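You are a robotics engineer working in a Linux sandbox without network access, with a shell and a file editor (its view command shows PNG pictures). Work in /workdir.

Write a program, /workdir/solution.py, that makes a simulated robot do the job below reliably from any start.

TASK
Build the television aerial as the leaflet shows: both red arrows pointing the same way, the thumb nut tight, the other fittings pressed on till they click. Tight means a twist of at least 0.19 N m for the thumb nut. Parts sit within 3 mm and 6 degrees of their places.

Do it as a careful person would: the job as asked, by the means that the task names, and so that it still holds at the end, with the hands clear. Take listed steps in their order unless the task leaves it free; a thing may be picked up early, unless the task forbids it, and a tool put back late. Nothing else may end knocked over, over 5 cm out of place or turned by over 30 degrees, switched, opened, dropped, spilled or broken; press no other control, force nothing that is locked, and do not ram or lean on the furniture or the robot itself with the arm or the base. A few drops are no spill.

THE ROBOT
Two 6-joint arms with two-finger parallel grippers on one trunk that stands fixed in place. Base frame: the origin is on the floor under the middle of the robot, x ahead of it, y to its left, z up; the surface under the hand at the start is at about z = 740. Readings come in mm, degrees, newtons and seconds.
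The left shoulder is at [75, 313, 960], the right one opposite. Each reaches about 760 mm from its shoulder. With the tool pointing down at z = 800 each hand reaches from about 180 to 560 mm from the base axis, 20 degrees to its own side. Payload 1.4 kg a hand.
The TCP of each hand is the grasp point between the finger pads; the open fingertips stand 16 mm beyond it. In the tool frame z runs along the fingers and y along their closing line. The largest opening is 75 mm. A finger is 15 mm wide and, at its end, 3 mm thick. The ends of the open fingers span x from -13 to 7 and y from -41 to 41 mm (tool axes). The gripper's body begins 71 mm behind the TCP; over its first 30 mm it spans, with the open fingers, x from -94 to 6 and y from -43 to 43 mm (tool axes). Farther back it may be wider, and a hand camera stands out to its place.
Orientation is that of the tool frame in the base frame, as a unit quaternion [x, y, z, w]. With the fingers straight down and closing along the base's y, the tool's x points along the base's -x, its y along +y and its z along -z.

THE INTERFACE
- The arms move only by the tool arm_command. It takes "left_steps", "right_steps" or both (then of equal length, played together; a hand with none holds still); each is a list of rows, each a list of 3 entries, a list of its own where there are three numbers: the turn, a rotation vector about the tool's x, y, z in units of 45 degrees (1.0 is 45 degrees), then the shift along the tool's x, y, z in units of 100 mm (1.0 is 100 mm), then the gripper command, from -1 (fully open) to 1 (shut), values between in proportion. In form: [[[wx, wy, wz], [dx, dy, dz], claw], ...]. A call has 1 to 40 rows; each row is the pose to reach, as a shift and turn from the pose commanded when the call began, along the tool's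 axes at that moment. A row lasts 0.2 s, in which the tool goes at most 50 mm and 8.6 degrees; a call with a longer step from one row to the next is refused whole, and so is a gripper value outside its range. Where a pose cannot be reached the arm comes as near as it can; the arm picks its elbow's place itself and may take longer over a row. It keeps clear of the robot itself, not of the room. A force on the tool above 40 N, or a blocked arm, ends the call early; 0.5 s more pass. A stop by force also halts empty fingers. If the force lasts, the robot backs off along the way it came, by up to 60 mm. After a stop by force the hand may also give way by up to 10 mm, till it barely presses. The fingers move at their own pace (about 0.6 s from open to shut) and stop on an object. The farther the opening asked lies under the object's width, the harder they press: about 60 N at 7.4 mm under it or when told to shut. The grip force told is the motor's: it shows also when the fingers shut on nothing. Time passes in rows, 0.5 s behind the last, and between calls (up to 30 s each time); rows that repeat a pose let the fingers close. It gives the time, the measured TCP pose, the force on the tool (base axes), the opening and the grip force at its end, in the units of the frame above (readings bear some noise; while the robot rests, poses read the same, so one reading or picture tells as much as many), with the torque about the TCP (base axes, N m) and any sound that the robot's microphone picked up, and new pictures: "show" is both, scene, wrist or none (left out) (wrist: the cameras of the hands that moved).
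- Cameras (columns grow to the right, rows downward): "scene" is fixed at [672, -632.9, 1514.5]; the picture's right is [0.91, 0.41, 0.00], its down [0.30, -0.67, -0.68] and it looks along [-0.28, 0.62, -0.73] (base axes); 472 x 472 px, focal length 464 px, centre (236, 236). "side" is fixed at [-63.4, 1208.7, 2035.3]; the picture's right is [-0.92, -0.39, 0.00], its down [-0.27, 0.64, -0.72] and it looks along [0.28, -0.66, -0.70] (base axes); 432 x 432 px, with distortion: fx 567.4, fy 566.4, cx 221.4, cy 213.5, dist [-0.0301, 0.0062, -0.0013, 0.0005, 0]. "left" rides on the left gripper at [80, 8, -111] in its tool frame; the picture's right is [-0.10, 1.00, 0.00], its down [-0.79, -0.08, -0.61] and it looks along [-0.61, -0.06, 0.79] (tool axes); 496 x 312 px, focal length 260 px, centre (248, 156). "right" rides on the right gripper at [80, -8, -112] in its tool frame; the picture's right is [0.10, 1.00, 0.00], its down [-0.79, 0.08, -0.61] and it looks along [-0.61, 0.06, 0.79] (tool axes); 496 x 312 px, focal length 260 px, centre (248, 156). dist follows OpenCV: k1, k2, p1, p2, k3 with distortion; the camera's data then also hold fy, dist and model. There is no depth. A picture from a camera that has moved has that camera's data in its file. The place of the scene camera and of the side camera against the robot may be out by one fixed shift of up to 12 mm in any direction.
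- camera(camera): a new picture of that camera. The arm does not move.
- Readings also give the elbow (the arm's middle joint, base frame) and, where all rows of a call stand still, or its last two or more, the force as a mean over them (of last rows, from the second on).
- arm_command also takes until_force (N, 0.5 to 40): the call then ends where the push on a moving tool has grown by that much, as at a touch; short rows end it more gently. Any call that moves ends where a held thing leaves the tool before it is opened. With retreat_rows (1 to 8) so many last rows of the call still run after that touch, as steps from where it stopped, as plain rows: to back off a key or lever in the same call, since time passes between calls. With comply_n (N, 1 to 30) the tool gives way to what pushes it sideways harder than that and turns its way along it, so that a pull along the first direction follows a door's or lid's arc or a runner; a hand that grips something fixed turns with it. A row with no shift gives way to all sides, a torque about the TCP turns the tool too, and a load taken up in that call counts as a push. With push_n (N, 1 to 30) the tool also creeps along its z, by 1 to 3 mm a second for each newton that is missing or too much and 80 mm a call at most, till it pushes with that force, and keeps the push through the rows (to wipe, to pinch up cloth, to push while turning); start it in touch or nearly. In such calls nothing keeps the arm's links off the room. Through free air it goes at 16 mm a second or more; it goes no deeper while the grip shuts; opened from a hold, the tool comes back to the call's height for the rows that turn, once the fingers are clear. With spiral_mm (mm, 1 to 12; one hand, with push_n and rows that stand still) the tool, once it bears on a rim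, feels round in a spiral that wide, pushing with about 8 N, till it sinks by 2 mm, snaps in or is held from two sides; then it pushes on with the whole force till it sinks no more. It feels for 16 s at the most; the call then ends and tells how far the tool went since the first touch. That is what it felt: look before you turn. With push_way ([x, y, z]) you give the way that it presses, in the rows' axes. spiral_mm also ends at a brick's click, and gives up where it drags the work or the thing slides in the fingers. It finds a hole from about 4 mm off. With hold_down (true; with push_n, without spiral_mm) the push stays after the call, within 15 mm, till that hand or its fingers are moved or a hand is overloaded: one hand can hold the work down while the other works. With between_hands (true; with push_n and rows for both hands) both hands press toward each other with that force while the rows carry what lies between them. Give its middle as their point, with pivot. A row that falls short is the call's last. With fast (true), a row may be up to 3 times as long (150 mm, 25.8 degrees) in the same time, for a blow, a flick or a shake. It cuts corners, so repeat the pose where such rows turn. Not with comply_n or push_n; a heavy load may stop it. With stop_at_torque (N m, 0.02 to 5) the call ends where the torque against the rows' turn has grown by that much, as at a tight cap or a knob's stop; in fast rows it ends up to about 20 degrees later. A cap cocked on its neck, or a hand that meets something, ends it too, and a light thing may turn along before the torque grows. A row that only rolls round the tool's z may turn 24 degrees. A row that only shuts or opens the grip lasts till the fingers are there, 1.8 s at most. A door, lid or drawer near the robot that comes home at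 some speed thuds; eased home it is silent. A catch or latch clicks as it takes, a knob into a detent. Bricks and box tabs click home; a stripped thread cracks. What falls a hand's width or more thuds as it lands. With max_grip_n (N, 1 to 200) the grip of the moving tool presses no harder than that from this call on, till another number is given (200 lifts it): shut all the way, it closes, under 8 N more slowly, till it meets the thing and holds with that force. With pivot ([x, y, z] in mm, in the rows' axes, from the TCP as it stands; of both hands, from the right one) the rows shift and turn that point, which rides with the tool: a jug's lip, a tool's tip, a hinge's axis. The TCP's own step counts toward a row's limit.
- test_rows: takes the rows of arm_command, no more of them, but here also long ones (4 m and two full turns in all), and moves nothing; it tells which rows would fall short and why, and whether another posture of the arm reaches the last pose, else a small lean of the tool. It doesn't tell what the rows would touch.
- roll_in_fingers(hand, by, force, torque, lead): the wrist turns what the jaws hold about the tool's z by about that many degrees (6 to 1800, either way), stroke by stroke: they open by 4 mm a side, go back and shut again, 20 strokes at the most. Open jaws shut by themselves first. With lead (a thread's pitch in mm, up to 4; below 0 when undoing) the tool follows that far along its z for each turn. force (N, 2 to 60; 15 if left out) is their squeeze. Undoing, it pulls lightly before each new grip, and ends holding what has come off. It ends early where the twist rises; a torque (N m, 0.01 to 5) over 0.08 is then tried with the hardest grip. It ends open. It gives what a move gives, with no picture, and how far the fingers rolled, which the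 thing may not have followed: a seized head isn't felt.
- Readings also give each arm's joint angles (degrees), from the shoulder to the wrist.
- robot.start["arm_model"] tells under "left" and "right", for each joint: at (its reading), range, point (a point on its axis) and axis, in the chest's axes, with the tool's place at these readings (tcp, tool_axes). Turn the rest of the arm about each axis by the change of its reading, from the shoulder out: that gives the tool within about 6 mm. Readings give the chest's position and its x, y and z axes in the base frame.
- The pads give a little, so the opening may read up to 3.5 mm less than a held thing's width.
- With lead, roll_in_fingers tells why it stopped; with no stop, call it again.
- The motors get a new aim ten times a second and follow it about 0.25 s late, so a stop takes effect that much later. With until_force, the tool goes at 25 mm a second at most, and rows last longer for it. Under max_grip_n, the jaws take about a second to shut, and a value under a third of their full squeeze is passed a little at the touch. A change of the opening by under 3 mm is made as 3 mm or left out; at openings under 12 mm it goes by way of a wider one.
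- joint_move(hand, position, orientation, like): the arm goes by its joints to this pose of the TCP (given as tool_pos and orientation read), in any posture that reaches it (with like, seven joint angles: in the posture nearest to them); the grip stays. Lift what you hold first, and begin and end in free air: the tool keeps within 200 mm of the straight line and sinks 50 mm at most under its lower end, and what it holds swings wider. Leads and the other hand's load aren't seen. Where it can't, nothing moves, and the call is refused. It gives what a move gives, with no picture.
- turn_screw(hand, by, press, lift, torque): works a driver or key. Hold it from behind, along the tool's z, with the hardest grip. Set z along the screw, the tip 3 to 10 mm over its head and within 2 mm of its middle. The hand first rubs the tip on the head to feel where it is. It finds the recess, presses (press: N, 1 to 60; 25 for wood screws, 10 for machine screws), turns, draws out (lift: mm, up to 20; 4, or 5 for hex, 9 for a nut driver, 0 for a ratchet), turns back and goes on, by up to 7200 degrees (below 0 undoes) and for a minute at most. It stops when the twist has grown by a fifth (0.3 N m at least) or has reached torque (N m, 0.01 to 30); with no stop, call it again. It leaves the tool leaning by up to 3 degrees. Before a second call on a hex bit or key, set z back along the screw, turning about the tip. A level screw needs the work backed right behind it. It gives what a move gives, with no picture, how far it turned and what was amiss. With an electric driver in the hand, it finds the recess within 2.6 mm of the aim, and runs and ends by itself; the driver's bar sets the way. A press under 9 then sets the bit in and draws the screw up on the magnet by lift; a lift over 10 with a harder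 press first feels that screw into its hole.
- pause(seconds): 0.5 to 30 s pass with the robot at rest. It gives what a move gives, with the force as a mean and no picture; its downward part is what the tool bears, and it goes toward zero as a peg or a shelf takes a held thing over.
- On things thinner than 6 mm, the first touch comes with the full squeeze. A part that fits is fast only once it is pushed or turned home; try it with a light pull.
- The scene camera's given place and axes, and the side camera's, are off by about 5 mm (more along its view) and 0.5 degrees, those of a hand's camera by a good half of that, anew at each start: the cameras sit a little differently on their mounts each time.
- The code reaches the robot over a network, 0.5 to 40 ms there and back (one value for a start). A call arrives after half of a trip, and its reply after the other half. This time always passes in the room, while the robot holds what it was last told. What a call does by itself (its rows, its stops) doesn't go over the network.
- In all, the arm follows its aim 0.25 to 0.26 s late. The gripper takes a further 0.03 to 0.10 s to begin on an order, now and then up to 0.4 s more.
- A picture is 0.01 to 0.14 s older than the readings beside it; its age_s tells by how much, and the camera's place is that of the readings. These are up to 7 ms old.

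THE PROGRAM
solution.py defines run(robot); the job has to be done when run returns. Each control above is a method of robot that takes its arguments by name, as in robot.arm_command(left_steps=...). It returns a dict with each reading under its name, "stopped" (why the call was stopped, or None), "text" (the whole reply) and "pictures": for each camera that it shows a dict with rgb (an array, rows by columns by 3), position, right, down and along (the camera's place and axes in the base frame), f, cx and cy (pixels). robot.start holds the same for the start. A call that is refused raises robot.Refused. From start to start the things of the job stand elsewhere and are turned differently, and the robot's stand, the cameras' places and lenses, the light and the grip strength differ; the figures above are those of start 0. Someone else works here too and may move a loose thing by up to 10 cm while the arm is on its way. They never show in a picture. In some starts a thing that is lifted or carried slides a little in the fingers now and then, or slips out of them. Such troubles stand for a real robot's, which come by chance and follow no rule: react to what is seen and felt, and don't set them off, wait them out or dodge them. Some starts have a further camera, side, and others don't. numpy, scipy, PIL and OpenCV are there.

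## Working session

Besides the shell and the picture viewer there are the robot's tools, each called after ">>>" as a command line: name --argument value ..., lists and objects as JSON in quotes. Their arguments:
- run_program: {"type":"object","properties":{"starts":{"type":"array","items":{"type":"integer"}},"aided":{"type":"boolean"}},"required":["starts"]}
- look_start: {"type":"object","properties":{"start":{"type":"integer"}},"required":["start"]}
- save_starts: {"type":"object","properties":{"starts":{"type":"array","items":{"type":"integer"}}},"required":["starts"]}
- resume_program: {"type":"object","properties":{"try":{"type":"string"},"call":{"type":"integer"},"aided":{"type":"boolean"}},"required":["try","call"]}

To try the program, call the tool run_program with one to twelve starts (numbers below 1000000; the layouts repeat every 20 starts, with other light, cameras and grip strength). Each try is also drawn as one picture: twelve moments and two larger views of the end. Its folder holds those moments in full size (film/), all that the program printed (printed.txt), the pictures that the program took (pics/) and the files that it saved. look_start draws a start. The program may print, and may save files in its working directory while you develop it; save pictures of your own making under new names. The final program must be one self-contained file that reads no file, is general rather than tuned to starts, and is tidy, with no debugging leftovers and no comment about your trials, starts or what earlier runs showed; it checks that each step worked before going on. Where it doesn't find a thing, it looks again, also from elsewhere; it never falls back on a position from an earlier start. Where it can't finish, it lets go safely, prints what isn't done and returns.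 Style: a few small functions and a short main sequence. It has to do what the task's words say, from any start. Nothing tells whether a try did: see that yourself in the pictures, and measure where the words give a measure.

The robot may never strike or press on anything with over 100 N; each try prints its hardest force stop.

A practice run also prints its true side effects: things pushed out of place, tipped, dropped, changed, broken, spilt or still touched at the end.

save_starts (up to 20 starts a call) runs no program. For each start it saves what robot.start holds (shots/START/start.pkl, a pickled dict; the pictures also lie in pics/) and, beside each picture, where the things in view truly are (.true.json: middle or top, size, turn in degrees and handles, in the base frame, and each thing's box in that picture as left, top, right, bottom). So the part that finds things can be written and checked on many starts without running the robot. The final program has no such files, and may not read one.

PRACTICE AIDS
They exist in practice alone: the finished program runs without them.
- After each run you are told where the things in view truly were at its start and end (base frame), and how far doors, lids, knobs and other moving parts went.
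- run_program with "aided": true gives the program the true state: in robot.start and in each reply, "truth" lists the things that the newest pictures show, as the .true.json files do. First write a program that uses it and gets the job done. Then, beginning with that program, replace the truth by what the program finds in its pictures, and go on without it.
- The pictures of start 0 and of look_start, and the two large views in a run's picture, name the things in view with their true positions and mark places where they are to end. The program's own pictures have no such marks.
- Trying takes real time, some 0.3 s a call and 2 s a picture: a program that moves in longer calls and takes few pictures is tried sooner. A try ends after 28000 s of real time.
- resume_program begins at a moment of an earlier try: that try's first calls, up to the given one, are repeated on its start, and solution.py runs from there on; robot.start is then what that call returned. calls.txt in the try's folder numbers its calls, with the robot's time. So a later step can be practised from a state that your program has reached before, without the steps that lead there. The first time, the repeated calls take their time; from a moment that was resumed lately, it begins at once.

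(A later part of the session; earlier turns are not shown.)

```bash
cd /workdir && cat src/40_view.py src/50_arm.py src/60_world.py
```

```text
# ---------------------------------------------------------------- pictures

def hidden(solids, eye, points, grow):
    """Which points lie behind one of the solids, each grown by a margin."""
    out = np.zeros(len(points), bool)
    for S in solids:
        a, b = S[:, :3] @ eye + S[:, 3] - grow, points @ S[:, :3].T + S[:, 3] - grow
        k = np.flatnonzero(~((a > 0) & (b > 0)).any(1))
        if len(k):
            t = a / (a - b[k] + 1e-12)
            out[k] |= np.where(a > 0, t, 0).max(1) < np.where(b[k] > 0, t, 1).min(1)
    return out


def contrast(change):
    """The strength of a change of colour; hue counts for more than brightness."""
    grey = change.mean(-1)
    return np.sqrt(grey ** 2 + 2 * ((change - grey[..., None]) ** 2).mean(-1))


class View:
    """One picture of a hand's camera. Poses named C are given in the camera's frame."""

    def __init__(self, picture):
        self.rgb = picture['rgb']
        self.image = cv2.GaussianBlur(self.rgb.astype('f4'), (0, 0), .6)
        self.f, self.centre = picture['f'], np.array([picture['cx'], picture['cy']]) - .5
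        self.size = np.array(self.rgb.shape[1::-1])
        self.screens, self.slope_maps = [], None

    def pixels(self, Q):
        return self.centre + self.f * Q[..., :2] / np.maximum(Q[..., 2:], 1)

    def rays(self, uv):
        return np.concatenate([(uv - self.centre) / self.f, np.ones_like(uv[..., :1])], -1)

    def colours(self, uv):
        return cv2.remap(self.image, uv.astype('f4'), None, cv2.INTER_LINEAR, borderMode=cv2.BORDER_REPLICATE)

    def in_sight(self, shape, C, points):
        Q = apply(C, points)
        uv = self.pixels(Q)
        ok = (Q[:, 2] > 20) & (uv > 3).all(1) & (uv < self.size - 4).all(1)
        ok[ok] = ~hidden(shape.solids, inv(C)[:3, 3], points[ok], -.15)
        for other, back, grow in self.screens:
            if other is not shape and ok.any():
                ok[ok] = ~hidden(other.solids, back[:3, 3], apply(back, Q[ok]), grow)
        return ok

    def outline(self, shape, C, pitch=3.0):
        """Points along the visible edges of a shape, the edges' normals in the picture, and their weights."""
        E = shape.edges
        sight = inv(C)[:3, 3] - (E[:, :3] + E[:, 3:6]) / 2
        f1, f2 = (unit(sight) * E[:, 6:9]).sum(1), (unit(sight) * E[:, 9:12]).sum(1)
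        k = np.flatnonzero(np.where(E[:, 12] > 0, np.maximum(f1, f2) > .03, (f1 > 0) != (f2 > 0)))
        length = norm(E[k, 3:6] - E[k, :3]) * self.f / np.maximum(norm(sight[k]), 100)
        ends = np.cumsum(length)
        at = np.arange(pitch / 2, ends[-1] if len(k) else 0, pitch)
        j = np.searchsorted(ends, at)
        rim = np.minimum(1.2 / length[j], .5)
        t, along = np.clip(1 - (ends[j] - at) / length[j], rim, 1 - rim), E[k[j], 3:6] - E[k[j], :3]
        points = E[k[j], :3] + t[:, None] * along
        Q = apply(C, points)
        tangent = self.pixels(Q + unit(along) @ C[:3, :3].T) - self.pixels(Q)
        ok = norm(tangent) * Q[:, 2] / self.f > .25
        ok[ok] = self.in_sight(shape, C, points[ok])
        self.sampled = k[j][ok], t[ok]
        return points[ok], unit(tangent[ok])[:, ::-1] * [1, -1], E[k[j][ok], 13]

    def edges(self, uv, normals, span):
        """Offsets and weights of the edges in the picture along each normal."""
        o, tangents = np.arange(-span - 1, span + 1.01, .5), normals[:, ::-1] * [1, -1]
        line = sum(self.colours(uv[:, None] + normals[:, None] * o[:, None] + k * tangents[:, None])
                   for k in (-1.2, 0, 1.2)) / 3
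        G = contrast(line[:, 2:] - line[:, :-2]) / (1.2 + line[:, 1:-1].mean(-1) / 80)
        a, b, c = G[:, :-2], G[:, 1:-1], G[:, 2:]
        offsets = o[2:-2] + .25 * np.clip((a - c) / np.minimum(a - 2 * b + c, -1e-6), -1, 1)
        weights = b ** 3 / (b ** 3 + 1.6 ** 3) * (.6 + .4 * b / (b.max(1, keepdims=True) + 1e-6))
        return offsets, weights * ((b > a) & (b >= c))

    def jacobian(self, C, points, normals):
        Q = apply(C, points)
        g = np.c_[normals, -(normals * Q[:, :2]).sum(1) / Q[:, 2]] * self.f / Q[:, 2:] @ C[:3, :3]
        return np.c_[g, np.cross(points, g)]

    def fit(self, shape, C0, prior, spans=(6, 3, 2), start=None):
        """Draws a shape onto the picture's edges. Gives its pose, the information gained,
        the share of its outline that lies on an edge, and the number of points used."""
        C = C0 if start is None else start
        for span in spans:
            points, normals, trust = self.outline(shape, C)
            if len(points) < 8:
                return C0, np.zeros((6, 6)), 0, len(points)
            uv = self.pixels(apply(C, points))
            offsets, weights = self.edges(uv, normals, span + 1)
            for sigma in span * np.array([.5, .35, .25, .25]):
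                d = offsets - ((self.pixels(apply(C, points)) - uv) * normals).sum(1)[:, None]
                w = weights * np.exp(-.5 * (d / sigma) ** 2)
                J = self.jacobian(C, points, normals)
                share = trust ** 2 / (w.sum(1) + .15) / (2 * sigma ** 2)
                H = J.T @ (J * (share * w.sum(1))[:, None])
                C = C @ step(np.linalg.solve(H + prior, J.T @ (share * (w * d).sum(1)) - prior @ gap(C0, C)))
        return C, H, np.average((weights * np.exp(-.5 * (d / .7) ** 2)).max(1), weights=trust), trust.sum()

    def slopes(self):
        """For twelve directions, how clearly an edge runs across that direction at each pixel."""
        if self.slope_maps is None:
            gx, gy = (cv2.Sobel(self.image, cv2.CV_32F, *d) / 4 / (1.2 + self.image.mean(-1, keepdims=True) / 80)
                      for d in ((1, 0), (0, 1)))
            size = np.hypot(contrast(gx), contrast(gy)) + .1
            maps = (contrast(gx * np.float32(np.cos(a)) + gy * np.float32(np.sin(a))) for a in np.arange(12) * np.pi / 12)
            self.slope_maps = np.array([np.pad(cv2.GaussianBlur(G ** 2 / (G ** 2 + 9) * (G / size) ** 6, (0, 0), 1.2),
                                               60, constant_values=.1) for G in maps])
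        return self.slope_maps

    def slide(self, shape, C, radius):
        """Slides a shape's outline over the picture by up to `radius` pixels; gives the best score and pose."""
        points, normals, trust = self.outline(shape, C, 4.0)
        if len(points) < 8:
            return 0, C
        uv, radius, maps = self.pixels(apply(C, points)), int(min(radius, 59)), self.slopes()
        ways = np.rint(np.arctan2(normals[:, 1], normals[:, 0]) / np.pi * 12).astype(int) % 12
        score = sum(t * maps[k, v - radius:v + radius + 1, u - radius:u + radius + 1]
                    for t, k, (u, v) in zip(trust, ways, np.rint(uv).astype(int) + 60)) / trust.sum()
        best = np.array(np.unravel_index(score.argmax(), score.shape))[::-1] - radius
        return score.max(), aligning(self.rays(uv.mean(0)), self.rays(uv.mean(0) + best)) @ C


# ---------------------------------------------------------------- arms

FRICTION = np.array([.05, .1, .08, .08, .1, .12])
SAG = np.array([0, .23, .1, .75, 1., 0])


def nominal_mount(hand):
    s = SIDE[hand]
    along = unit(np.array([-.6084, -.0599 * s, .7914]))
    right = unit(np.cross([-.7875, -.0775 * s, -.6113], along))
    return frame(np.c_[right, np.cross(along, right), along], (80.2, 7.9 * s, -111.5))


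class Arm:
    """One arm. Each true joint angle is the read one plus four errors: play, a fixed offset, a sag
    under the hand's weight and a drift over its range. The arm's base may be shifted too."""

    def __init__(self, robot, hand, state):
        self.robot, self.hand, self.state = robot, hand, state
        self.errors = np.array([0 * SAG, 0 * SAG, SAG, 0 * SAG])
        self.origin, self.mount = np.zeros(3), nominal_mount(hand)
        self.lag, self.way, self.travel = np.zeros(6), np.zeros(6), 0.0
        self.read, self.load, self.claw = None, None, -1.0
        self.take(robot.start)
        self.rebase()

    def take(self, reply):
        x = np.array(reply[self.hand + '_orientation'], float)
        pose = shift(reply[self.hand + '_tool_pos']) @ turn(unit(x[:3]), 2 * np.degrees(np.arctan2(norm(x[:3]), x[3])))
        q = inverse(self.hand, pose)
        if self.read is not None:
            self.travel += np.abs(q - self.read).max()
        self.read, self.reply, self.width = q, reply, reply[self.hand + '_width']
        self.force = np.array(reply[self.hand + '_ft_force'])
        return reply

    def rebase(self):
        """Takes the command to lie where the arm rests, after a call that chose its own end."""
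        self.lag = np.zeros(6)
        self.command = forward(self.hand, self.read + FRICTION * self.way)

    def causes(self, q):
        """What each of the four errors is multiplied by in a posture."""
        F = np.array(chain(self.hand, q))
        arms, axes = apply(F[5], 90 * Z) - F[:6, :3, 3], F[range(6), :3, JOINT_AXES]
        levers = (axes[:, 1] * arms[:, 0] - axes[:, 0] * arms[:, 1] - [0, 350, 300, 0, 0, 0]) / 100
        return np.array([np.ones(6), np.ones(6), levers, (q - [0, 15, 100, 50, 0, 0]) / 60])

    def error(self, q):
        return (self.errors * self.causes(q)).sum(0)

    def frames(self, q):
        return shift(self.origin) @ np.array(chain(self.hand, q))

    def solve(self, G):
        return inverse(self.hand, shift(-self.origin) @ G)

    @property
    def q(self):
        return self.read + self.error(self.read)

    @property
    def tool(self):
        return self.frames(self.q)[6]

    def rows(self, targets):
        """Rows of arm_command through true joint angles, allowing for the joints' friction."""
        rows, last, base, error = [], self.q, self.command, self.error(self.read)
        for q in targets:
            self.way, last = np.where(np.abs(q - last) > .04, np.sign(q - last), self.way), q
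            error = self.error(q - error)
            self.command = forward(self.hand, q - error + self.lag + FRICTION * self.way)
            g = gap(base, self.command)
            rows.append([(np.degrees(g[3:]) / 45).tolist(), (g[:3] / 100).tolist(), self.claw])
        return rows

    def call(self, rows, show=None, **options):
        if show:
            options['show'] = 'wrist'
        return self.take(self.robot.arm_command(**{self.hand + '_steps': rows}, **options))

    def stay(self, rows=1, **options):
        return self.call([[[0, 0, 0], [0, 0, 0], self.claw]] * rows, **options)

    def follow(self, targets, free=True, **options):
        """Runs through joint angles, one set a row. Only in free air is the arm's lag measured anew."""
        for k in range(0, len(targets), 40):
            reply = self.call(self.rows(targets[k:k + 40]), **(options if k + 40 >= len(targets) else {}))
            if reply['stopped']:
                self.rebase()
                return False
        if free:
            self.lag = inverse(self.hand, self.command) - self.read - FRICTION * self.way
            if np.abs(self.lag).max() > 2.5:
                self.rebase()
                return False
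        return True

    def line(self, goal, pace=12.0, hold=0, **options):
        """Moves the tool straight to a pose, by at most `pace` mm a row."""
        start = self.tool
        distance, angle = apart(start, goal)
        n = int(max(distance / pace, angle / min(6, pace / 2))) + 1
        poses = np.array([between(start, goal, min(1, (k + 1) / n)) for k in range(n + hold)])
        return self.follow(self.solve(poses), **options)

    def settle(self, goal, tolerance=.35, tries=5):
        """Corrects the tool's pose in small steps till the readings agree with it."""
        for _ in range(tries):
            distance, angle = apart(self.tool, goal)
            if distance < tolerance and angle < 1.5 * tolerance:
                break
            self.line(goal, hold=1)

    def sweep(self, path, **options):
        """Moves through postures by the joints, easing into each."""
        targets = []
        for a, b in zip(path, path[1:]):
            stations = [forward(self.hand, q) for q in np.linspace(a, b, 7)]
            distance, angle = np.max([apart(A, B) for A, B in zip(stations, stations[1:])], 0) * 6
            n = int(max(distance / 36, angle / 7)) + 1
            targets += [a + (b - a) * t for t in np.r_[np.arange(1, n) / n, 1 - .35 / n, 1]]
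        return self.follow(targets + targets[-1:], **options)

    def open(self, width, **options):
        self.claw = float(np.clip(1 - width / 37.5, -1, 1))
        return self.stay(**options)


# ---------------------------------------------------------------- where things are

PLAY = .13
BEAM = Shape().box(400, 880, 780, 852, x=-47, see=0)
TRUNK = as_boxes(np.array([cuboid((-100, -448, 775), (162, 448, 859)), cuboid((-100, -85, 850), (110, 85, 1500))]))
BENCH = Shape().box(1000, 2400, TABLE - 50, TABLE, x=600, see=0)


class World:
    """A Kalman filter over the arms' joint errors, the cameras' mounts and the poses of the parts."""

    def __init__(self, robot):
        self.robot, self.parts = robot, make_kit()
        self.arms = [Arm(robot, hand, 33 * k) for k, hand in enumerate(SIDE)]
        for k, part in enumerate(self.parts.values()):
            part.state = 66 + 6 * k
        self.P = np.zeros((66 + 6 * len(self.parts),) * 2)
        for arm in self.arms:
            k = slice(arm.state, arm.state + 33)
            self.P[k, k] = np.diag(np.r_[[PLAY] * 6, 1, 1, 1, 3, 3, 3.5, .4 * SAG + .02, [.25] * 6, [15] * 3,
                                         3, 3, 4, np.radians([.3] * 3)] ** 2)
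            usual = inverse(arm.hand, pointing((350, 250 * SIDE[arm.hand], 820)))
            self.correct(self.swing(arm, usual, arm.frames(usual)[6])[:3], np.eye(3) / 5 ** 2, np.zeros(3))

    def reset(self, k, covariance):
        self.P[k:k + 6] = self.P[:, k:k + 6] = 0
        self.P[k:k + 6, k:k + 6] = covariance

    def loosen(self, part, covariance):
        self.P[part.state:part.state + 6, part.state:part.state + 6] += covariance

    def put(self, part, pose, covariance, holder=None):
        part.pose, part.holder = pose, holder
        self.reset(part.state, covariance)

    def known(self):
        return [part for part in self.parts.values() if part.pose is not None]

    def where(self, part):
        return part.holder.tool @ part.pose if part.holder else part.pose

    def swing(self, arm, read, pose):
        """How a pose that rides on a hand changes with the state."""
        J, back = np.zeros((6, len(self.P))), inv(pose)
        joints = np.transpose([adjoint(back @ F)[:, 3 + a] for F, a in zip(arm.frames(read + arm.error(read)), JOINT_AXES)])
        J[:, arm.state:arm.state + 24] = np.radians(np.tile(joints, 4)) * arm.causes(read).ravel()
        J[:3, arm.state + 24:arm.state + 27] = back[:3, :3]
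        return J

    def sensitivity(self, viewer, part):
        """How a part's pose, as the viewer's camera sees it, changes with the state."""
        pose = self.where(part)
        J = -self.swing(viewer, viewer.read, pose)
        if part.holder:
            J += self.swing(part.holder, part.holder.read, pose)
        J[:, viewer.state + 27:viewer.state + 33] = -adjoint(inv(pose) @ viewer.tool @ viewer.mount)
        J[:, part.state:part.state + 6] = np.eye(6)
        return J

    def correct(self, J, H, g):
        """Takes in a measurement given by its information H and its pull g."""
        K = self.P @ J.T @ np.linalg.inv(np.eye(len(H)) + H @ J @ self.P @ J.T)
        self.P -= K @ H @ J @ self.P
        self.P = (self.P + self.P.T) / 2
        d = K @ g
        for arm in self.arms:
            errors, origin, mount = np.split(d[arm.state:arm.state + 33], [24, 27])
            arm.errors, arm.origin = arm.errors + errors.reshape(4, 6), arm.origin + origin
            arm.mount = arm.mount @ step(mount)
        for part in self.known():
            part.pose = part.pose @ step(d[part.state:part.state + 6])

    def age(self, arm):
        """An arm's play changes as it travels."""
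        keep, k = np.exp(-arm.travel / 40), slice(arm.state, arm.state + 6)
        arm.errors[0], arm.travel = arm.errors[0] * keep, 0.0
        self.P[k] *= keep
        self.P[:, k] *= keep
        self.P[k, k] += np.eye(6) * PLAY ** 2 * (1 - keep ** 2)

    def obstacles(self, arm, without=()):
        bodies = [BENCH.boxes, BEAM.boxes]
        for other in self.arms:
            if other is not arm:
                hand = np.array([cuboid(B.min(0), B.max(0)) for B in self.hand(other)])
                bodies.append(self.bodies(other, other.q, hand))
        bodies += [apply(part.pose, part.shape.boxes) for part in self.known() if not part.holder and part not in without]
        return as_boxes(np.concatenate(bodies))

    def bodies(self, arm, q, hand=None):
        frames = arm.frames(q)
        hand = self.hand(arm) if hand is None else hand
        return np.r_[apply(frames[6], hand), [apply(frames[3], WRIST), apply(frames[2], FOREARM)]]

    def room(self, arm, q, hand, boxes):
        """The least gap between an arm in a posture and the things round it, the robot itself included."""
        F = chain(arm.hand, q - arm.error(q))
        own = as_boxes(np.array([apply(F[0], POST), apply(F[1], UPPER_ARM)]))
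        own = [np.concatenate(pair) for pair in zip(own, TRUNK)]
        return min(separation(self.bodies(arm, q, hand), boxes), 3 * separation(apply(F[6], hand[:10]), own) + 6)

    def hand(self, arm):
        held = [apply(arm.load.pose, arm.load.shape.boxes)] if arm.load else []
        return np.concatenate([hand_bodies(arm.width)] + held)

    # ------------------------------------------------------------ seeing

    def picture(self, arm):
        pictures = arm.reply.pop('pictures', None) or {}
        if arm.hand not in pictures:
            pictures = self.robot.camera(camera=arm.hand)['pictures']
        view = View(pictures[arm.hand])
        view.arm, view.hand = arm, hand_shape(arm.width)
        for each in self.arms:
            self.age(each)
        return self.refresh(view)

    def refresh(self, view):
        """Works out anew where the camera is and what stands in its way."""
        arm = view.arm
        view.camera = arm.tool @ arm.mount
        view.screens = [(view.hand, arm.mount, 1.2), (BEAM, view.camera, 4)]
        view.screens += [(part.shape, inv(self.where(part)) @ view.camera, .5) for part in self.known()]
        return view

    def measure(self, view, shape, C0, J, slack=1.0):
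        """Fits a shape that is expected at C0. Gives the fit's quality, its size and its correction."""
        S = J @ self.P @ J.T * slack ** 2 + spread(.15, .15, .15, .1, .1, .1)
        points, normals, _ = view.outline(shape, C0)
        if len(points) < 15:
            return 0, 0, None
        G = view.jacobian(C0, points, normals)
        doubt, start = np.sqrt(((G @ S) * G).sum(1).mean()), C0
        if doubt > 2:
            axis, rolls = unit(apply(C0, points).mean(0)), np.arange(-8, 9, 2) if doubt > 6 else [0]
            start = max((view.slide(shape, turn(axis, roll) @ C0, 3 * doubt) for roll in rolls), key=lambda s: s[0])[1]
        prior = np.linalg.inv(S * 2)
        C, H, quality, n = view.fit(shape, C0, prior, (7, 4, 3, 2) if doubt > 2 else (4, 2.5, 2), start)
        floor = np.linalg.inv(np.eye(6) + H @ (spread(.15, .15, .15, .1, .1, .1) + spread(0, 0, .3, 0, 0, 0, about=inv(frame(C[:3, :3])))))
        view.fitted = C
        return quality, n, (J, floor @ H, floor @ (H + prior) @ gap(C0, C))

    def track(self, view, part, least=.5, slack=1.0):
        """Corrects the state by what a picture shows of a part; None if too little of it is in view."""
        pose = self.where(part)
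        quality, n, correction = self.measure(view, part.shape, inv(view.camera) @ pose,
                                              self.sensitivity(view.arm, part), slack)
        if n < 15:
            return None
        if quality > least:
            self.correct(*correction)
            self.refresh(view)
        return quality

    def find_mount(self, view):
        """The fingers in the picture tell how the camera sits on the hand."""
        arm, J = view.arm, np.zeros((6, len(self.P)))
        J[:, arm.state + 27:arm.state + 33] = -adjoint(arm.mount)
        prior = np.linalg.inv(J @ self.P @ J.T * 2 + spread(.2, .2, .2, .1, .1, .1))
        screens, view.screens = view.screens, []
        C, H, quality, n = view.fit(view.hand, inv(arm.mount), prior, (12, 8, 5, 3, 2))
        if quality > .4:
            floor = np.linalg.inv(np.eye(6) + H @ spread(.3, .3, .3, .15, .15, .15))
            self.correct(J, floor @ H, floor @ (H + prior) @ gap(inv(arm.mount), C))
        self.refresh(view)
        return quality
```

```bash
cd /workdir && cat src/70_moves.py src/80_hands.py exp/common.py exp/t1.py exp/e1.py mk; cat tools/lib.py
```

```text
# ---------------------------------------------------------------- getting about

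def lifted(hand, q, z):
    """A posture with the tool raised to a height, and drawn in as far as that needs."""
    G = forward(hand, q)
    G[2, 3] = max(G[2, 3], z)
    inward = unit((shoulder(hand) - G[:3, 3]) * [1, 1, 0])
    Q = inverse(hand, np.array([shift(inward * d) @ G for d in range(0, 200, 10)]))
    return np.clip(Q[np.argmax(Q[:, 2] > 30)], LOW + 2, HIGH - 2)


def rest(hand):
    return inverse(hand, pointing((270, 420 * SIDE[hand], 1000), 25 * SIDE[hand], 10))


def route(world, arm, goal):
    """Postures that lead to the goal posture with room to spare."""
    boxes, hand, start = world.obstacles(arm), world.hand(arm), arm.q
    ends = [world.room(arm, q, hand, boxes) for q in (start, goal)]

    def margin(path, enough):
        steps = [np.linspace(a, b, int(norm((b - a) * [8, 8, 6, 4, 3, 3]) / 14) + 2)[1:] for a, b in zip(path, path[1:])]
        postures, worst = np.concatenate(steps), FAR
        for k in np.random.default_rng(0).permutation(len(postures)):
            need = min(24, ends[0] - 1 + 1.5 * k, ends[1] - 1 + 1.5 * (len(postures) - 1 - k))
            room = world.room(arm, postures[k], hand, boxes)
            worst = min(worst, room - need, 100 * (room - min(*ends, 6) + 1.5))
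            if worst < enough:
                break
        return worst

    heights = [forward(arm.hand, q)[2, 3] for q in (start, goal)]
    paths = [[start, goal]]
    for z in sorted([min(heights) + 30, *(max(heights) + np.array([0, 35, 70, 110, 160, 220]))]):
        up, down = lifted(arm.hand, start, z), lifted(arm.hand, goal, z)
        paths += [[start, up, goal], [start, down, goal], [start, up, down, goal]]
    paths += [[start, path[1], rest(arm.hand), path[2], goal] for path in paths[3::3]]
    best, chosen = -25, None
    for path in paths:
        value = margin(path, best)
        if value > best:
            best, chosen = value, path
        if best >= 0:
            break
    if chosen is None:
        raise Trouble('no free way for the %s arm' % arm.hand)
    return [q for k, q in enumerate(chosen) if k == 0 or np.abs(q - chosen[k - 1]).max() > .3 or k == len(chosen) - 1]


def travel(world, arm, goal, **options):
    """Takes an arm through free air to a posture or a tool pose."""
    q = arm.solve(goal) if goal.ndim == 2 else goal
    if not arm.sweep(route(world, arm, q), **options):
        raise Trouble('the %s arm was stopped on its way' % arm.hand)


def effort(arm, Q):
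    return norm((Q - arm.q) * [1, 1, .7, .5, .5, .4])


def viewpoint(world, arm, point, distance, unlike=(), room=18):
    """A posture whose camera has a clear view of a point, from another direction than those given."""
    sight = unit(np.array([-.33, 0, .94]))
    poses = np.array([pointing((0, 0, 0), yaw, pitch) for yaw in range(-180, 180, 15) for pitch in (-20, -5, 10, 25, 40)])
    spans = np.repeat([1, 1.2, 1.5, 2], len(poses))
    poses = np.tile(poses, (4, 1, 1))
    ways = poses[:, :3, :3] @ sight
    poses[:, :3, 3] = point - ways * distance * spans[:, None] - poses[:, :3, :3] @ arm.mount[:3, 3]
    Q = arm.solve(poses)
    cost = effort(arm, Q) + 200 * spans + 40 * np.abs(ways[:, 2] + .88)
    for other in unlike:
        cost += 200 * np.exp(-(norm(ways - other) / .45) ** 2)
    boxes, hand = world.obstacles(arm), world.hand(arm)
    tall = [(BEAM, np.eye(4))] + [(p.shape, inv(p.pose)) for p in world.known()
                                  if not p.holder and norm(p.pose[:2, 3] - point[:2]) > 20]
    for k in np.argsort(cost):
        eye = apply(poses[k], arm.mount[:3, 3])
        if leeway(Q[k]) > 7 and world.room(arm, Q[k], hand, boxes) > room and not any(
                hidden(S.solids, apply(M, eye), apply(M, [point - 30 * ways[k]]), 10)[0] for S, M in tall):
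            return Q[k], ways[k]
    return None, None


def look_at(world, arm, point, distance=170, unlike=None, room=18):
    """Takes a picture of a point; its direction is added to the list `unlike`."""
    q, way = viewpoint(world, arm, np.asarray(point, float), distance, unlike or (), room)
    if q is None:
        return None
    travel(world, arm, q, show=True)
    if unlike is not None:
        unlike.append(way)
    return world.picture(arm)


# ---------------------------------------------------------------- taking and placing

BACK_OFF = 45


def strain(Q):
    """A price for postures near the joints' limits."""
    spare = leeway(Q)
    return np.where(spare < 6, np.inf, np.maximum(0, 25 - spare) * 2 + np.maximum(0, 60 - Q[..., 2]) / 2)


class Plan:
    """How an arm is to take a part and where it is to leave it."""

    def __init__(self, arm, way, target, opening, cost):
        self.arm, (self.grip, self.width, _, self.firm) = arm, way
        self.target, self.opening, self.cost = target, opening, cost


def fitting(world, arm, part, way, pose, boxes, rise):
    """The room that the hand has at a part in some pose, and the opening that suits; None if it has none."""
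    grip, width = way[:2]
    G = pose @ grip
    Q = arm.solve(np.array([G, G @ shift(0, 0, -BACK_OFF), shift(0, 0, rise) @ G]))
    if leeway(Q).min() < 5:
        return None
    own = as_boxes(apply(inv(grip), part.shape.boxes))
    for opening in (width + 16, width + 10, width + 6):
        hand = hand_bodies(opening)
        tips = np.r_[hand, apply(shift(0, 0, -12), hand[[0, 3]])]
        room = min(world.room(arm, q, tips, boxes) for q in Q[:2])
        if room > .5 and separation(hand[[1, 2, 4, 5, 6, 7, 8, 9]], own) > 1 and world.room(arm, Q[2], hand, boxes) > .5:
            return min(room, 2 + world.room(arm, Q[0], hand[[1, 2, 4, 5, 6, 7, 8, 9, 9, 9]], boxes) / 3), opening
    return None


def plan_move(world, arm, part, targets, ways=None, pose=None, rise=25):
    """The best way for an arm to take a part and to leave it in one of the target poses."""
    ways, pose = part.ways if ways is None else ways, part.pose if pose is None else pose
    boxes, held = world.obstacles(arm, [part]), np.array([way[0] for way in ways])
    here, there = arm.solve(pose @ held), arm.solve(np.array(targets)[:, None] @ held)
    cost = np.array([way[2] for way in ways]) + strain(here) + strain(there) + np.abs(there - here).max(-1) / 12
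    checked, best = {}, None
    for n, k in enumerate(np.argsort(cost, None)):
        t, g = divmod(k, len(ways))
        if cost[t, g] > (best.cost if best else 1e6) or len(checked) > 400:
            break
        if g not in checked:
            checked[g] = fitting(world, arm, part, ways[g], pose, boxes, rise)
        if checked[g]:
            checked[t, g] = fitting(world, arm, part, ways[g], targets[t], boxes, rise)
        if checked[g] and checked[t, g]:
            total = cost[t, g] + sum(3 * max(0, 8 - room) + ways[g][1] + 16 - opening for room, opening in (checked[g], checked[t, g]))
            if best is None or total < best.cost:
                best = Plan(arm, ways[g], targets[t], (checked[g][1], checked[t, g][1]), total)
    return best


def take_hold(world, arm, part, plan):
    """Books a part as held, centred between the fingers and square to them."""
    pose = inv(arm.tool) @ part.pose
    pad = apply(plan.grip, PAD)
    seen = apply(pose, pad)
    pose = shift(seen * [1, 0, 1]) @ aligning(pose[:3, :3] @ plan.grip[:3, 1], Y) @ shift(-seen) @ pose
    world.put(part, pose, spread(1, .3, 1, 1, 1.5, 1, about=inv(pose) @ shift(PAD)), arm)
    arm.load = part


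def let_go(world, arm, opening, pose=None):
    part, arm.load = arm.load, None
    world.put(part, world.where(part) if pose is None else pose, spread(1, 1, 1, 1, 1, 1))
    arm.open(opening)

import pickle
NAMES={'aerial foot':'foot','aerial boom':'boom','aerial mast':'mast','dipole lid':'lid','gain knob':'knob','loop dipole':'dipole','reflector grid':'reflector','thick washer':'washer','thumb nut':'nut'}
def truths(reply):
    out={}
    for t in reply.get('truth') or []:
        n=NAMES.get(t['name'])
        if 'rod' in t['name']: n={v:k for k,v in ROD_LENGTHS.items()}[int(round(t['size'][1]))]
        if n: out[n]=t
    return out
def truth_pose(n,t):
    M=shift(*t['centre'][:2],t['foot_top_z'][0])@turn(Z,t['yaw'])
    if n=='boom': M=M@shift(-3,0,0)
    return M
LOG=[]
def keep(view,tag,**k):
    a=view.arm
    LOG.append(dict(rgb=view.rgb,f=view.f,cx=view.centre[0]+.5,cy=view.centre[1]+.5,hand=a.hand,read=a.read.copy(),q=a.q.copy(),mount=a.mount.copy(),camera=view.camera.copy(),width=a.width,tag=tag,truth=truths(a.reply),t=a.reply['t'],**k))
def dump(): pickle.dump(LOG,open('log.pkl','wb'))
np.set_printoptions(precision=2,suppress=True,linewidth=170)
def aided_start(robot,views=6):
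    w=World(robot); th=truths(robot.start)
    for a in w.arms:
        v=w.picture(a); print('mount',w.find_mount(v))
    for n,t in th.items(): w.put(w.parts[n],truth_pose(n,t),spread(.4,.4,.2,.05,.05,.4) if n=='foot' else spread(1.5,1.5,.3,.3,.3,1))
    foot=w.parts['foot']
    for a in w.arms:
        travel(w,a,rest(a.hand))
    for a in w.arms:
        dirs=[]
        for k in range(views):
            v=look_at(w,a,foot.pose[:3,3]+[0,0,30],260 if k<2 else 200,dirs,room=35 if k<2 else 20)
            if k<3: w.find_mount(v)
            q=w.track(v,foot); keep(v,'foot',quality=q)
        print(a.hand,q,a.errors[1],a.origin)
        travel(w,a,rest(a.hand))
    return w,th
def extra(r,h):
    skip=('t:','left_','right_','chest','left joints','right joints','truth')
    return [l for l in r['text'].split('\n') if not l.startswith(skip)],r[h+'_ft_force'],r[h+'_width']
def tr(a,n):
    t=truths(a.reply).get(n); return t and (t['centre'],t['yaw'],t['tilt'],t['foot_top_z'])
def snap(w,a,*parts,tag='',least=.45):
    v=w.picture(a); qs=[w.track(v,p,least) for p in parts]; keep(v,tag,poses={p.name:w.where(p) for p in w.known()}); print(' seen',tag,[q and round(q,2) for q in qs]); return v
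def pick(w,part,plan):
    a=plan.arm; a.claw=1-min(75,plan.opening[0])/37.5
    travel(w,a,part.pose@plan.grip@shift(0,0,-BACK_OFF),show=True); snap(w,a,part,tag='pre')
    G=part.pose@plan.grip; a.line(G@shift(0,0,-22)); a.line(G,8,hold=1); a.settle(G,.8); a.stay(show=True); snap(w,a,part,tag='at')
    a.claw=1; r=a.stay(); print(' closed',part.name,extra(r,a.hand),r[a.hand+'_gripper_force']); take_hold(w,a,part,plan)
    a.line(shift(0,0,35)@a.tool,8,hold=1,show=True); snap(w,a,part,tag='held'); print(' inhand',gap(inv(plan.grip),part.pose)*[1,1,1,57,57,57],a.width,w.where(part)[:3,3],tr(a,part.name))
def goal_for(w,part,base,seat,up):
    Ts=base.pose@seat@part.turns; now=w.where(part); Tg=min(Ts,key=lambda M:apart(M,now)[1])
    if len(Ts)>2: Tg=Tg@turn(Z,yaw_of(inv(Tg)@now))
    return Tg@shift(0,0,up)@inv(part.pose)
def insert(w,part,plan,base,seat,depth,force=20,spiral=3,off=(0,0),also=()):
    a=plan.arm
    travel(w,a,shift(0,0,depth+22)@plan.target@inv(part.pose),show=True); snap(w,a,base,*also,part,tag='hover')
    G=shift(*off,0)@goal_for(w,part,base,seat,depth+8); a.line(G,8,hold=1,show=True); snap(w,a,base,*also,part,tag='near')
    G=shift(*off,0)@goal_for(w,part,base,seat,depth+2.5); a.line(G,4,hold=1); a.settle(G,.5)
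    print(' before',gap(goal_for(w,part,base,seat,0)@part.pose,w.where(part))*[1,1,1,57,57,57],tr(a,part.name))
    way=(a.tool[:3,:3].T@-Z).tolist()
    r=a.stay(5,push_n=force,push_way=way,show=True,**({'spiral_mm':spiral} if spiral else {})); a.rebase()
    print(' push',r['t'],r['stopped'],extra(r,a.hand),gap(goal_for(w,part,base,seat,0)@part.pose,w.where(part))*[1,1,1,57,57,57],tr(a,part.name),tr(a,base.name)); keep(w.picture(a),'pushed')
def release(w,plan):
    a=plan.arm; let_go(w,a,plan.opening[1]); a.line(a.tool@shift(0,0,-BACK_OFF),10,hold=1,show=True)
def best_plan(w,part,targets,arms=None,**k):
    P=[p for p in (plan_move(w,a,part,targets,**k) for a in arms or w.arms) if p]; p=min(P,key=lambda p:p.cost)
    print('plan',part.name,p.arm.hand,round(p.cost),p.opening,p.arm.solve(part.pose@p.grip).round(),p.arm.solve(p.target@p.grip).round()); return p
def run(robot):
    try:
        w,th=aided_start(robot,4); L,R=w.arms; K=w.parts; foot,mast=K['foot'],K['mast']
        seat=shift(0,0,8)
        plan=best_plan(w,mast,foot.pose@seat@mast.turns,[R]); pick(w,mast,plan); insert(w,mast,plan,foot,seat,22)
        a=R; r=a.stay(3); print(extra(r,'right'),a.tool[:3,3]); G=a.tool
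        for dz in (2,4,8,14,0):
            a.line(shift(0,0,dz)@G,3,hold=2,free=False,show=True); print(dz,a.tool[:3,3]-G[:3,3],extra(a.reply,'right'),tr(a,'foot'),tr(a,'mast'))
        for k in range(1,4):
            a.line(shift(-10*k,-30*k,4)@G@turn(Z,-15*k),8,hold=2,free=False,show=True); print(k,a.tool[:3,3]-G[:3,3],extra(a.reply,'right'),tr(a,'foot'),tr(a,'mast'))
        a.line(shift(0,0,G[2,3]-a.tool[2,3])@a.tool,3,hold=1,free=False); release(w,plan)
    finally: dump()
#!/bin/bash
# mk [exp]: builds solution.py
cd /workdir
if [ -n "$1" ]; then cat src/[1-8]*.py exp/common.py $(for e in "$@"; do echo exp/$e.py; done) > solution.py; else cat src/*.py > solution.py; fi
python -c "import ast;ast.parse(open('solution.py').read())"
import glob as _g
exec(''.join(open(f).read() for f in sorted(_g.glob('/workdir/src/[1-8]*.py')))+open('/workdir/exp/common.py').read())
def load(run):
    out=[]
    for r in pickle.load(open(f'/workdir/runs/{run}/log.pkl','rb')):
        v=View(r); v.r=r; v.camera=r['camera']; v.hand=hand_shape(r['width']); v.screens=[(v.hand,r['mount'],1.2),(BEAM,v.camera,4)]; out.append(v)
    return out
def draw(v,items,scale=3,g=1.6,box=None):
    im=cv2.resize(np.ascontiguousarray(v.rgb[:,:,::-1]),None,fx=scale,fy=scale,interpolation=cv2.INTER_CUBIC); im=(255*(im/255.)**(1/g)).astype(np.uint8)
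    for shape,C,*col in items:
        P=v.outline(shape,C,2.)[0]
        for u in (v.pixels(apply(C,P))+.5)*scale-.5: cv2.circle(im,tuple(int(round(a)) for a in u),0,col[0] if col else (0,255,255),-1)
    if box is not None:
        (u,w),(a,b)=box; im=cv2.getRectSubPix(im,(a,b),(float(round((u+.5)*scale))+.5*((a+1)%2),float(round((w+.5)*scale))+.5*((b+1)%2)))
    return np.ascontiguousarray(im[::-1,::-1])
def sheet(ims,c,out='/workdir/v/a.png'):
    H=max(i.shape[0] for i in ims); W=max(i.shape[1] for i in ims); o=np.zeros((H*-(-len(ims)//c),W*c,3),np.uint8)
    for k,i in enumerate(ims): o[k//c*H:k//c*H+i.shape[0],k%c*W:k%c*W+i.shape[1]]=i
    cv2.imwrite(out,o)
def start_truth(s):
    import json; th={}
    for f in _g.glob(f'/workdir/shots/{s%20}/pics/*.true.json'): th.update(truths({'truth':json.load(open(f))['things']}))
    return th
def calibrate(build,theta,obs,sig=1.5,iters=10,spans=(4,2),fixed=()):
    names=[k for k in theta if k not in fixed]; t0=dict(theta)
    for it in range(iters):
        cache={}; n=len(names); A=np.eye(n)/sig**2; b=-np.array([theta[k]-t0[k] for k in names])/sig**2; gs=[]; rs=[]
        for o in obs:
            arg=o.get('arg')
            if arg not in cache: cache[arg]=[build(theta,arg)]+[build({**theta,k:theta[k]+.02},arg) for k in names]
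            S=cache[arg]; v=o['view']; C=o['C']; P,nn,tr=v.outline(S[0],C); e,t=v.sampled
            if len(P)<10: continue
            span=max(spans[1],spans[0]-it*(spans[0]-spans[1])/max(1,iters-3))
            off,w=v.edges(v.pixels(apply(C,P)),nn,round(span)+1); sg=span*.3
            k=w*np.exp(-.5*(off/sg)**2); tot=k.sum(1); wt=tot/(tot+.15); r=(k*off).sum(1)/(tot+1e-9)
            J=v.jacobian(C,P,nn); Jt=np.array([((s.edges[e,:3]+t[:,None]*(s.edges[e,3:6]-s.edges[e,:3])-P)*J[:,:3]).sum(1)/.02 for s in S[1:]]).T
            W=wt/.5*tr**2; g=dict(H=o['prior']+J.T@(J*W[:,None]),b=-o['prior']@gap(o['C0'],C)+J.T@(W*r),B=J.T@(Jt*W[:,None]),o=o); gs.append(g)
            A+=Jt.T@(Jt*W[:,None]); b+=Jt.T@(W*r); rs.append((np.sqrt((wt*r*r).sum()/wt.sum()),(w*np.exp(-.5*(off/.7)**2)).max(1).mean())); o['q']=rs[-1]
        for g in gs: K=np.linalg.solve(g['H'],g['B']); A-=g['B'].T@K; b-=K.T@g['b']
        d=np.linalg.solve(A,b)*1.3
        for k,x in zip(names,d): theta[k]+=x
        for g in gs: g['o']['C']=g['o']['C']@step(np.linalg.solve(g['H'],g['b']-g['B']@d))
    print(len(rs),'rms,quality',np.mean(rs,0).round(2),' '.join(f'{k}={theta[k]:.2f}±{s:.2f}' for k,s in zip(names,np.sqrt(np.diag(np.linalg.inv(A))))))
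    print('  mean shift',np.mean([gap(o['C0'],o['C'])*[1,1,1,57,57,57] for o in obs],0),'sd',np.std([gap(o['C0'],o['C'])*[1,1,1,57,57,57] for o in obs],0))
    return theta
```

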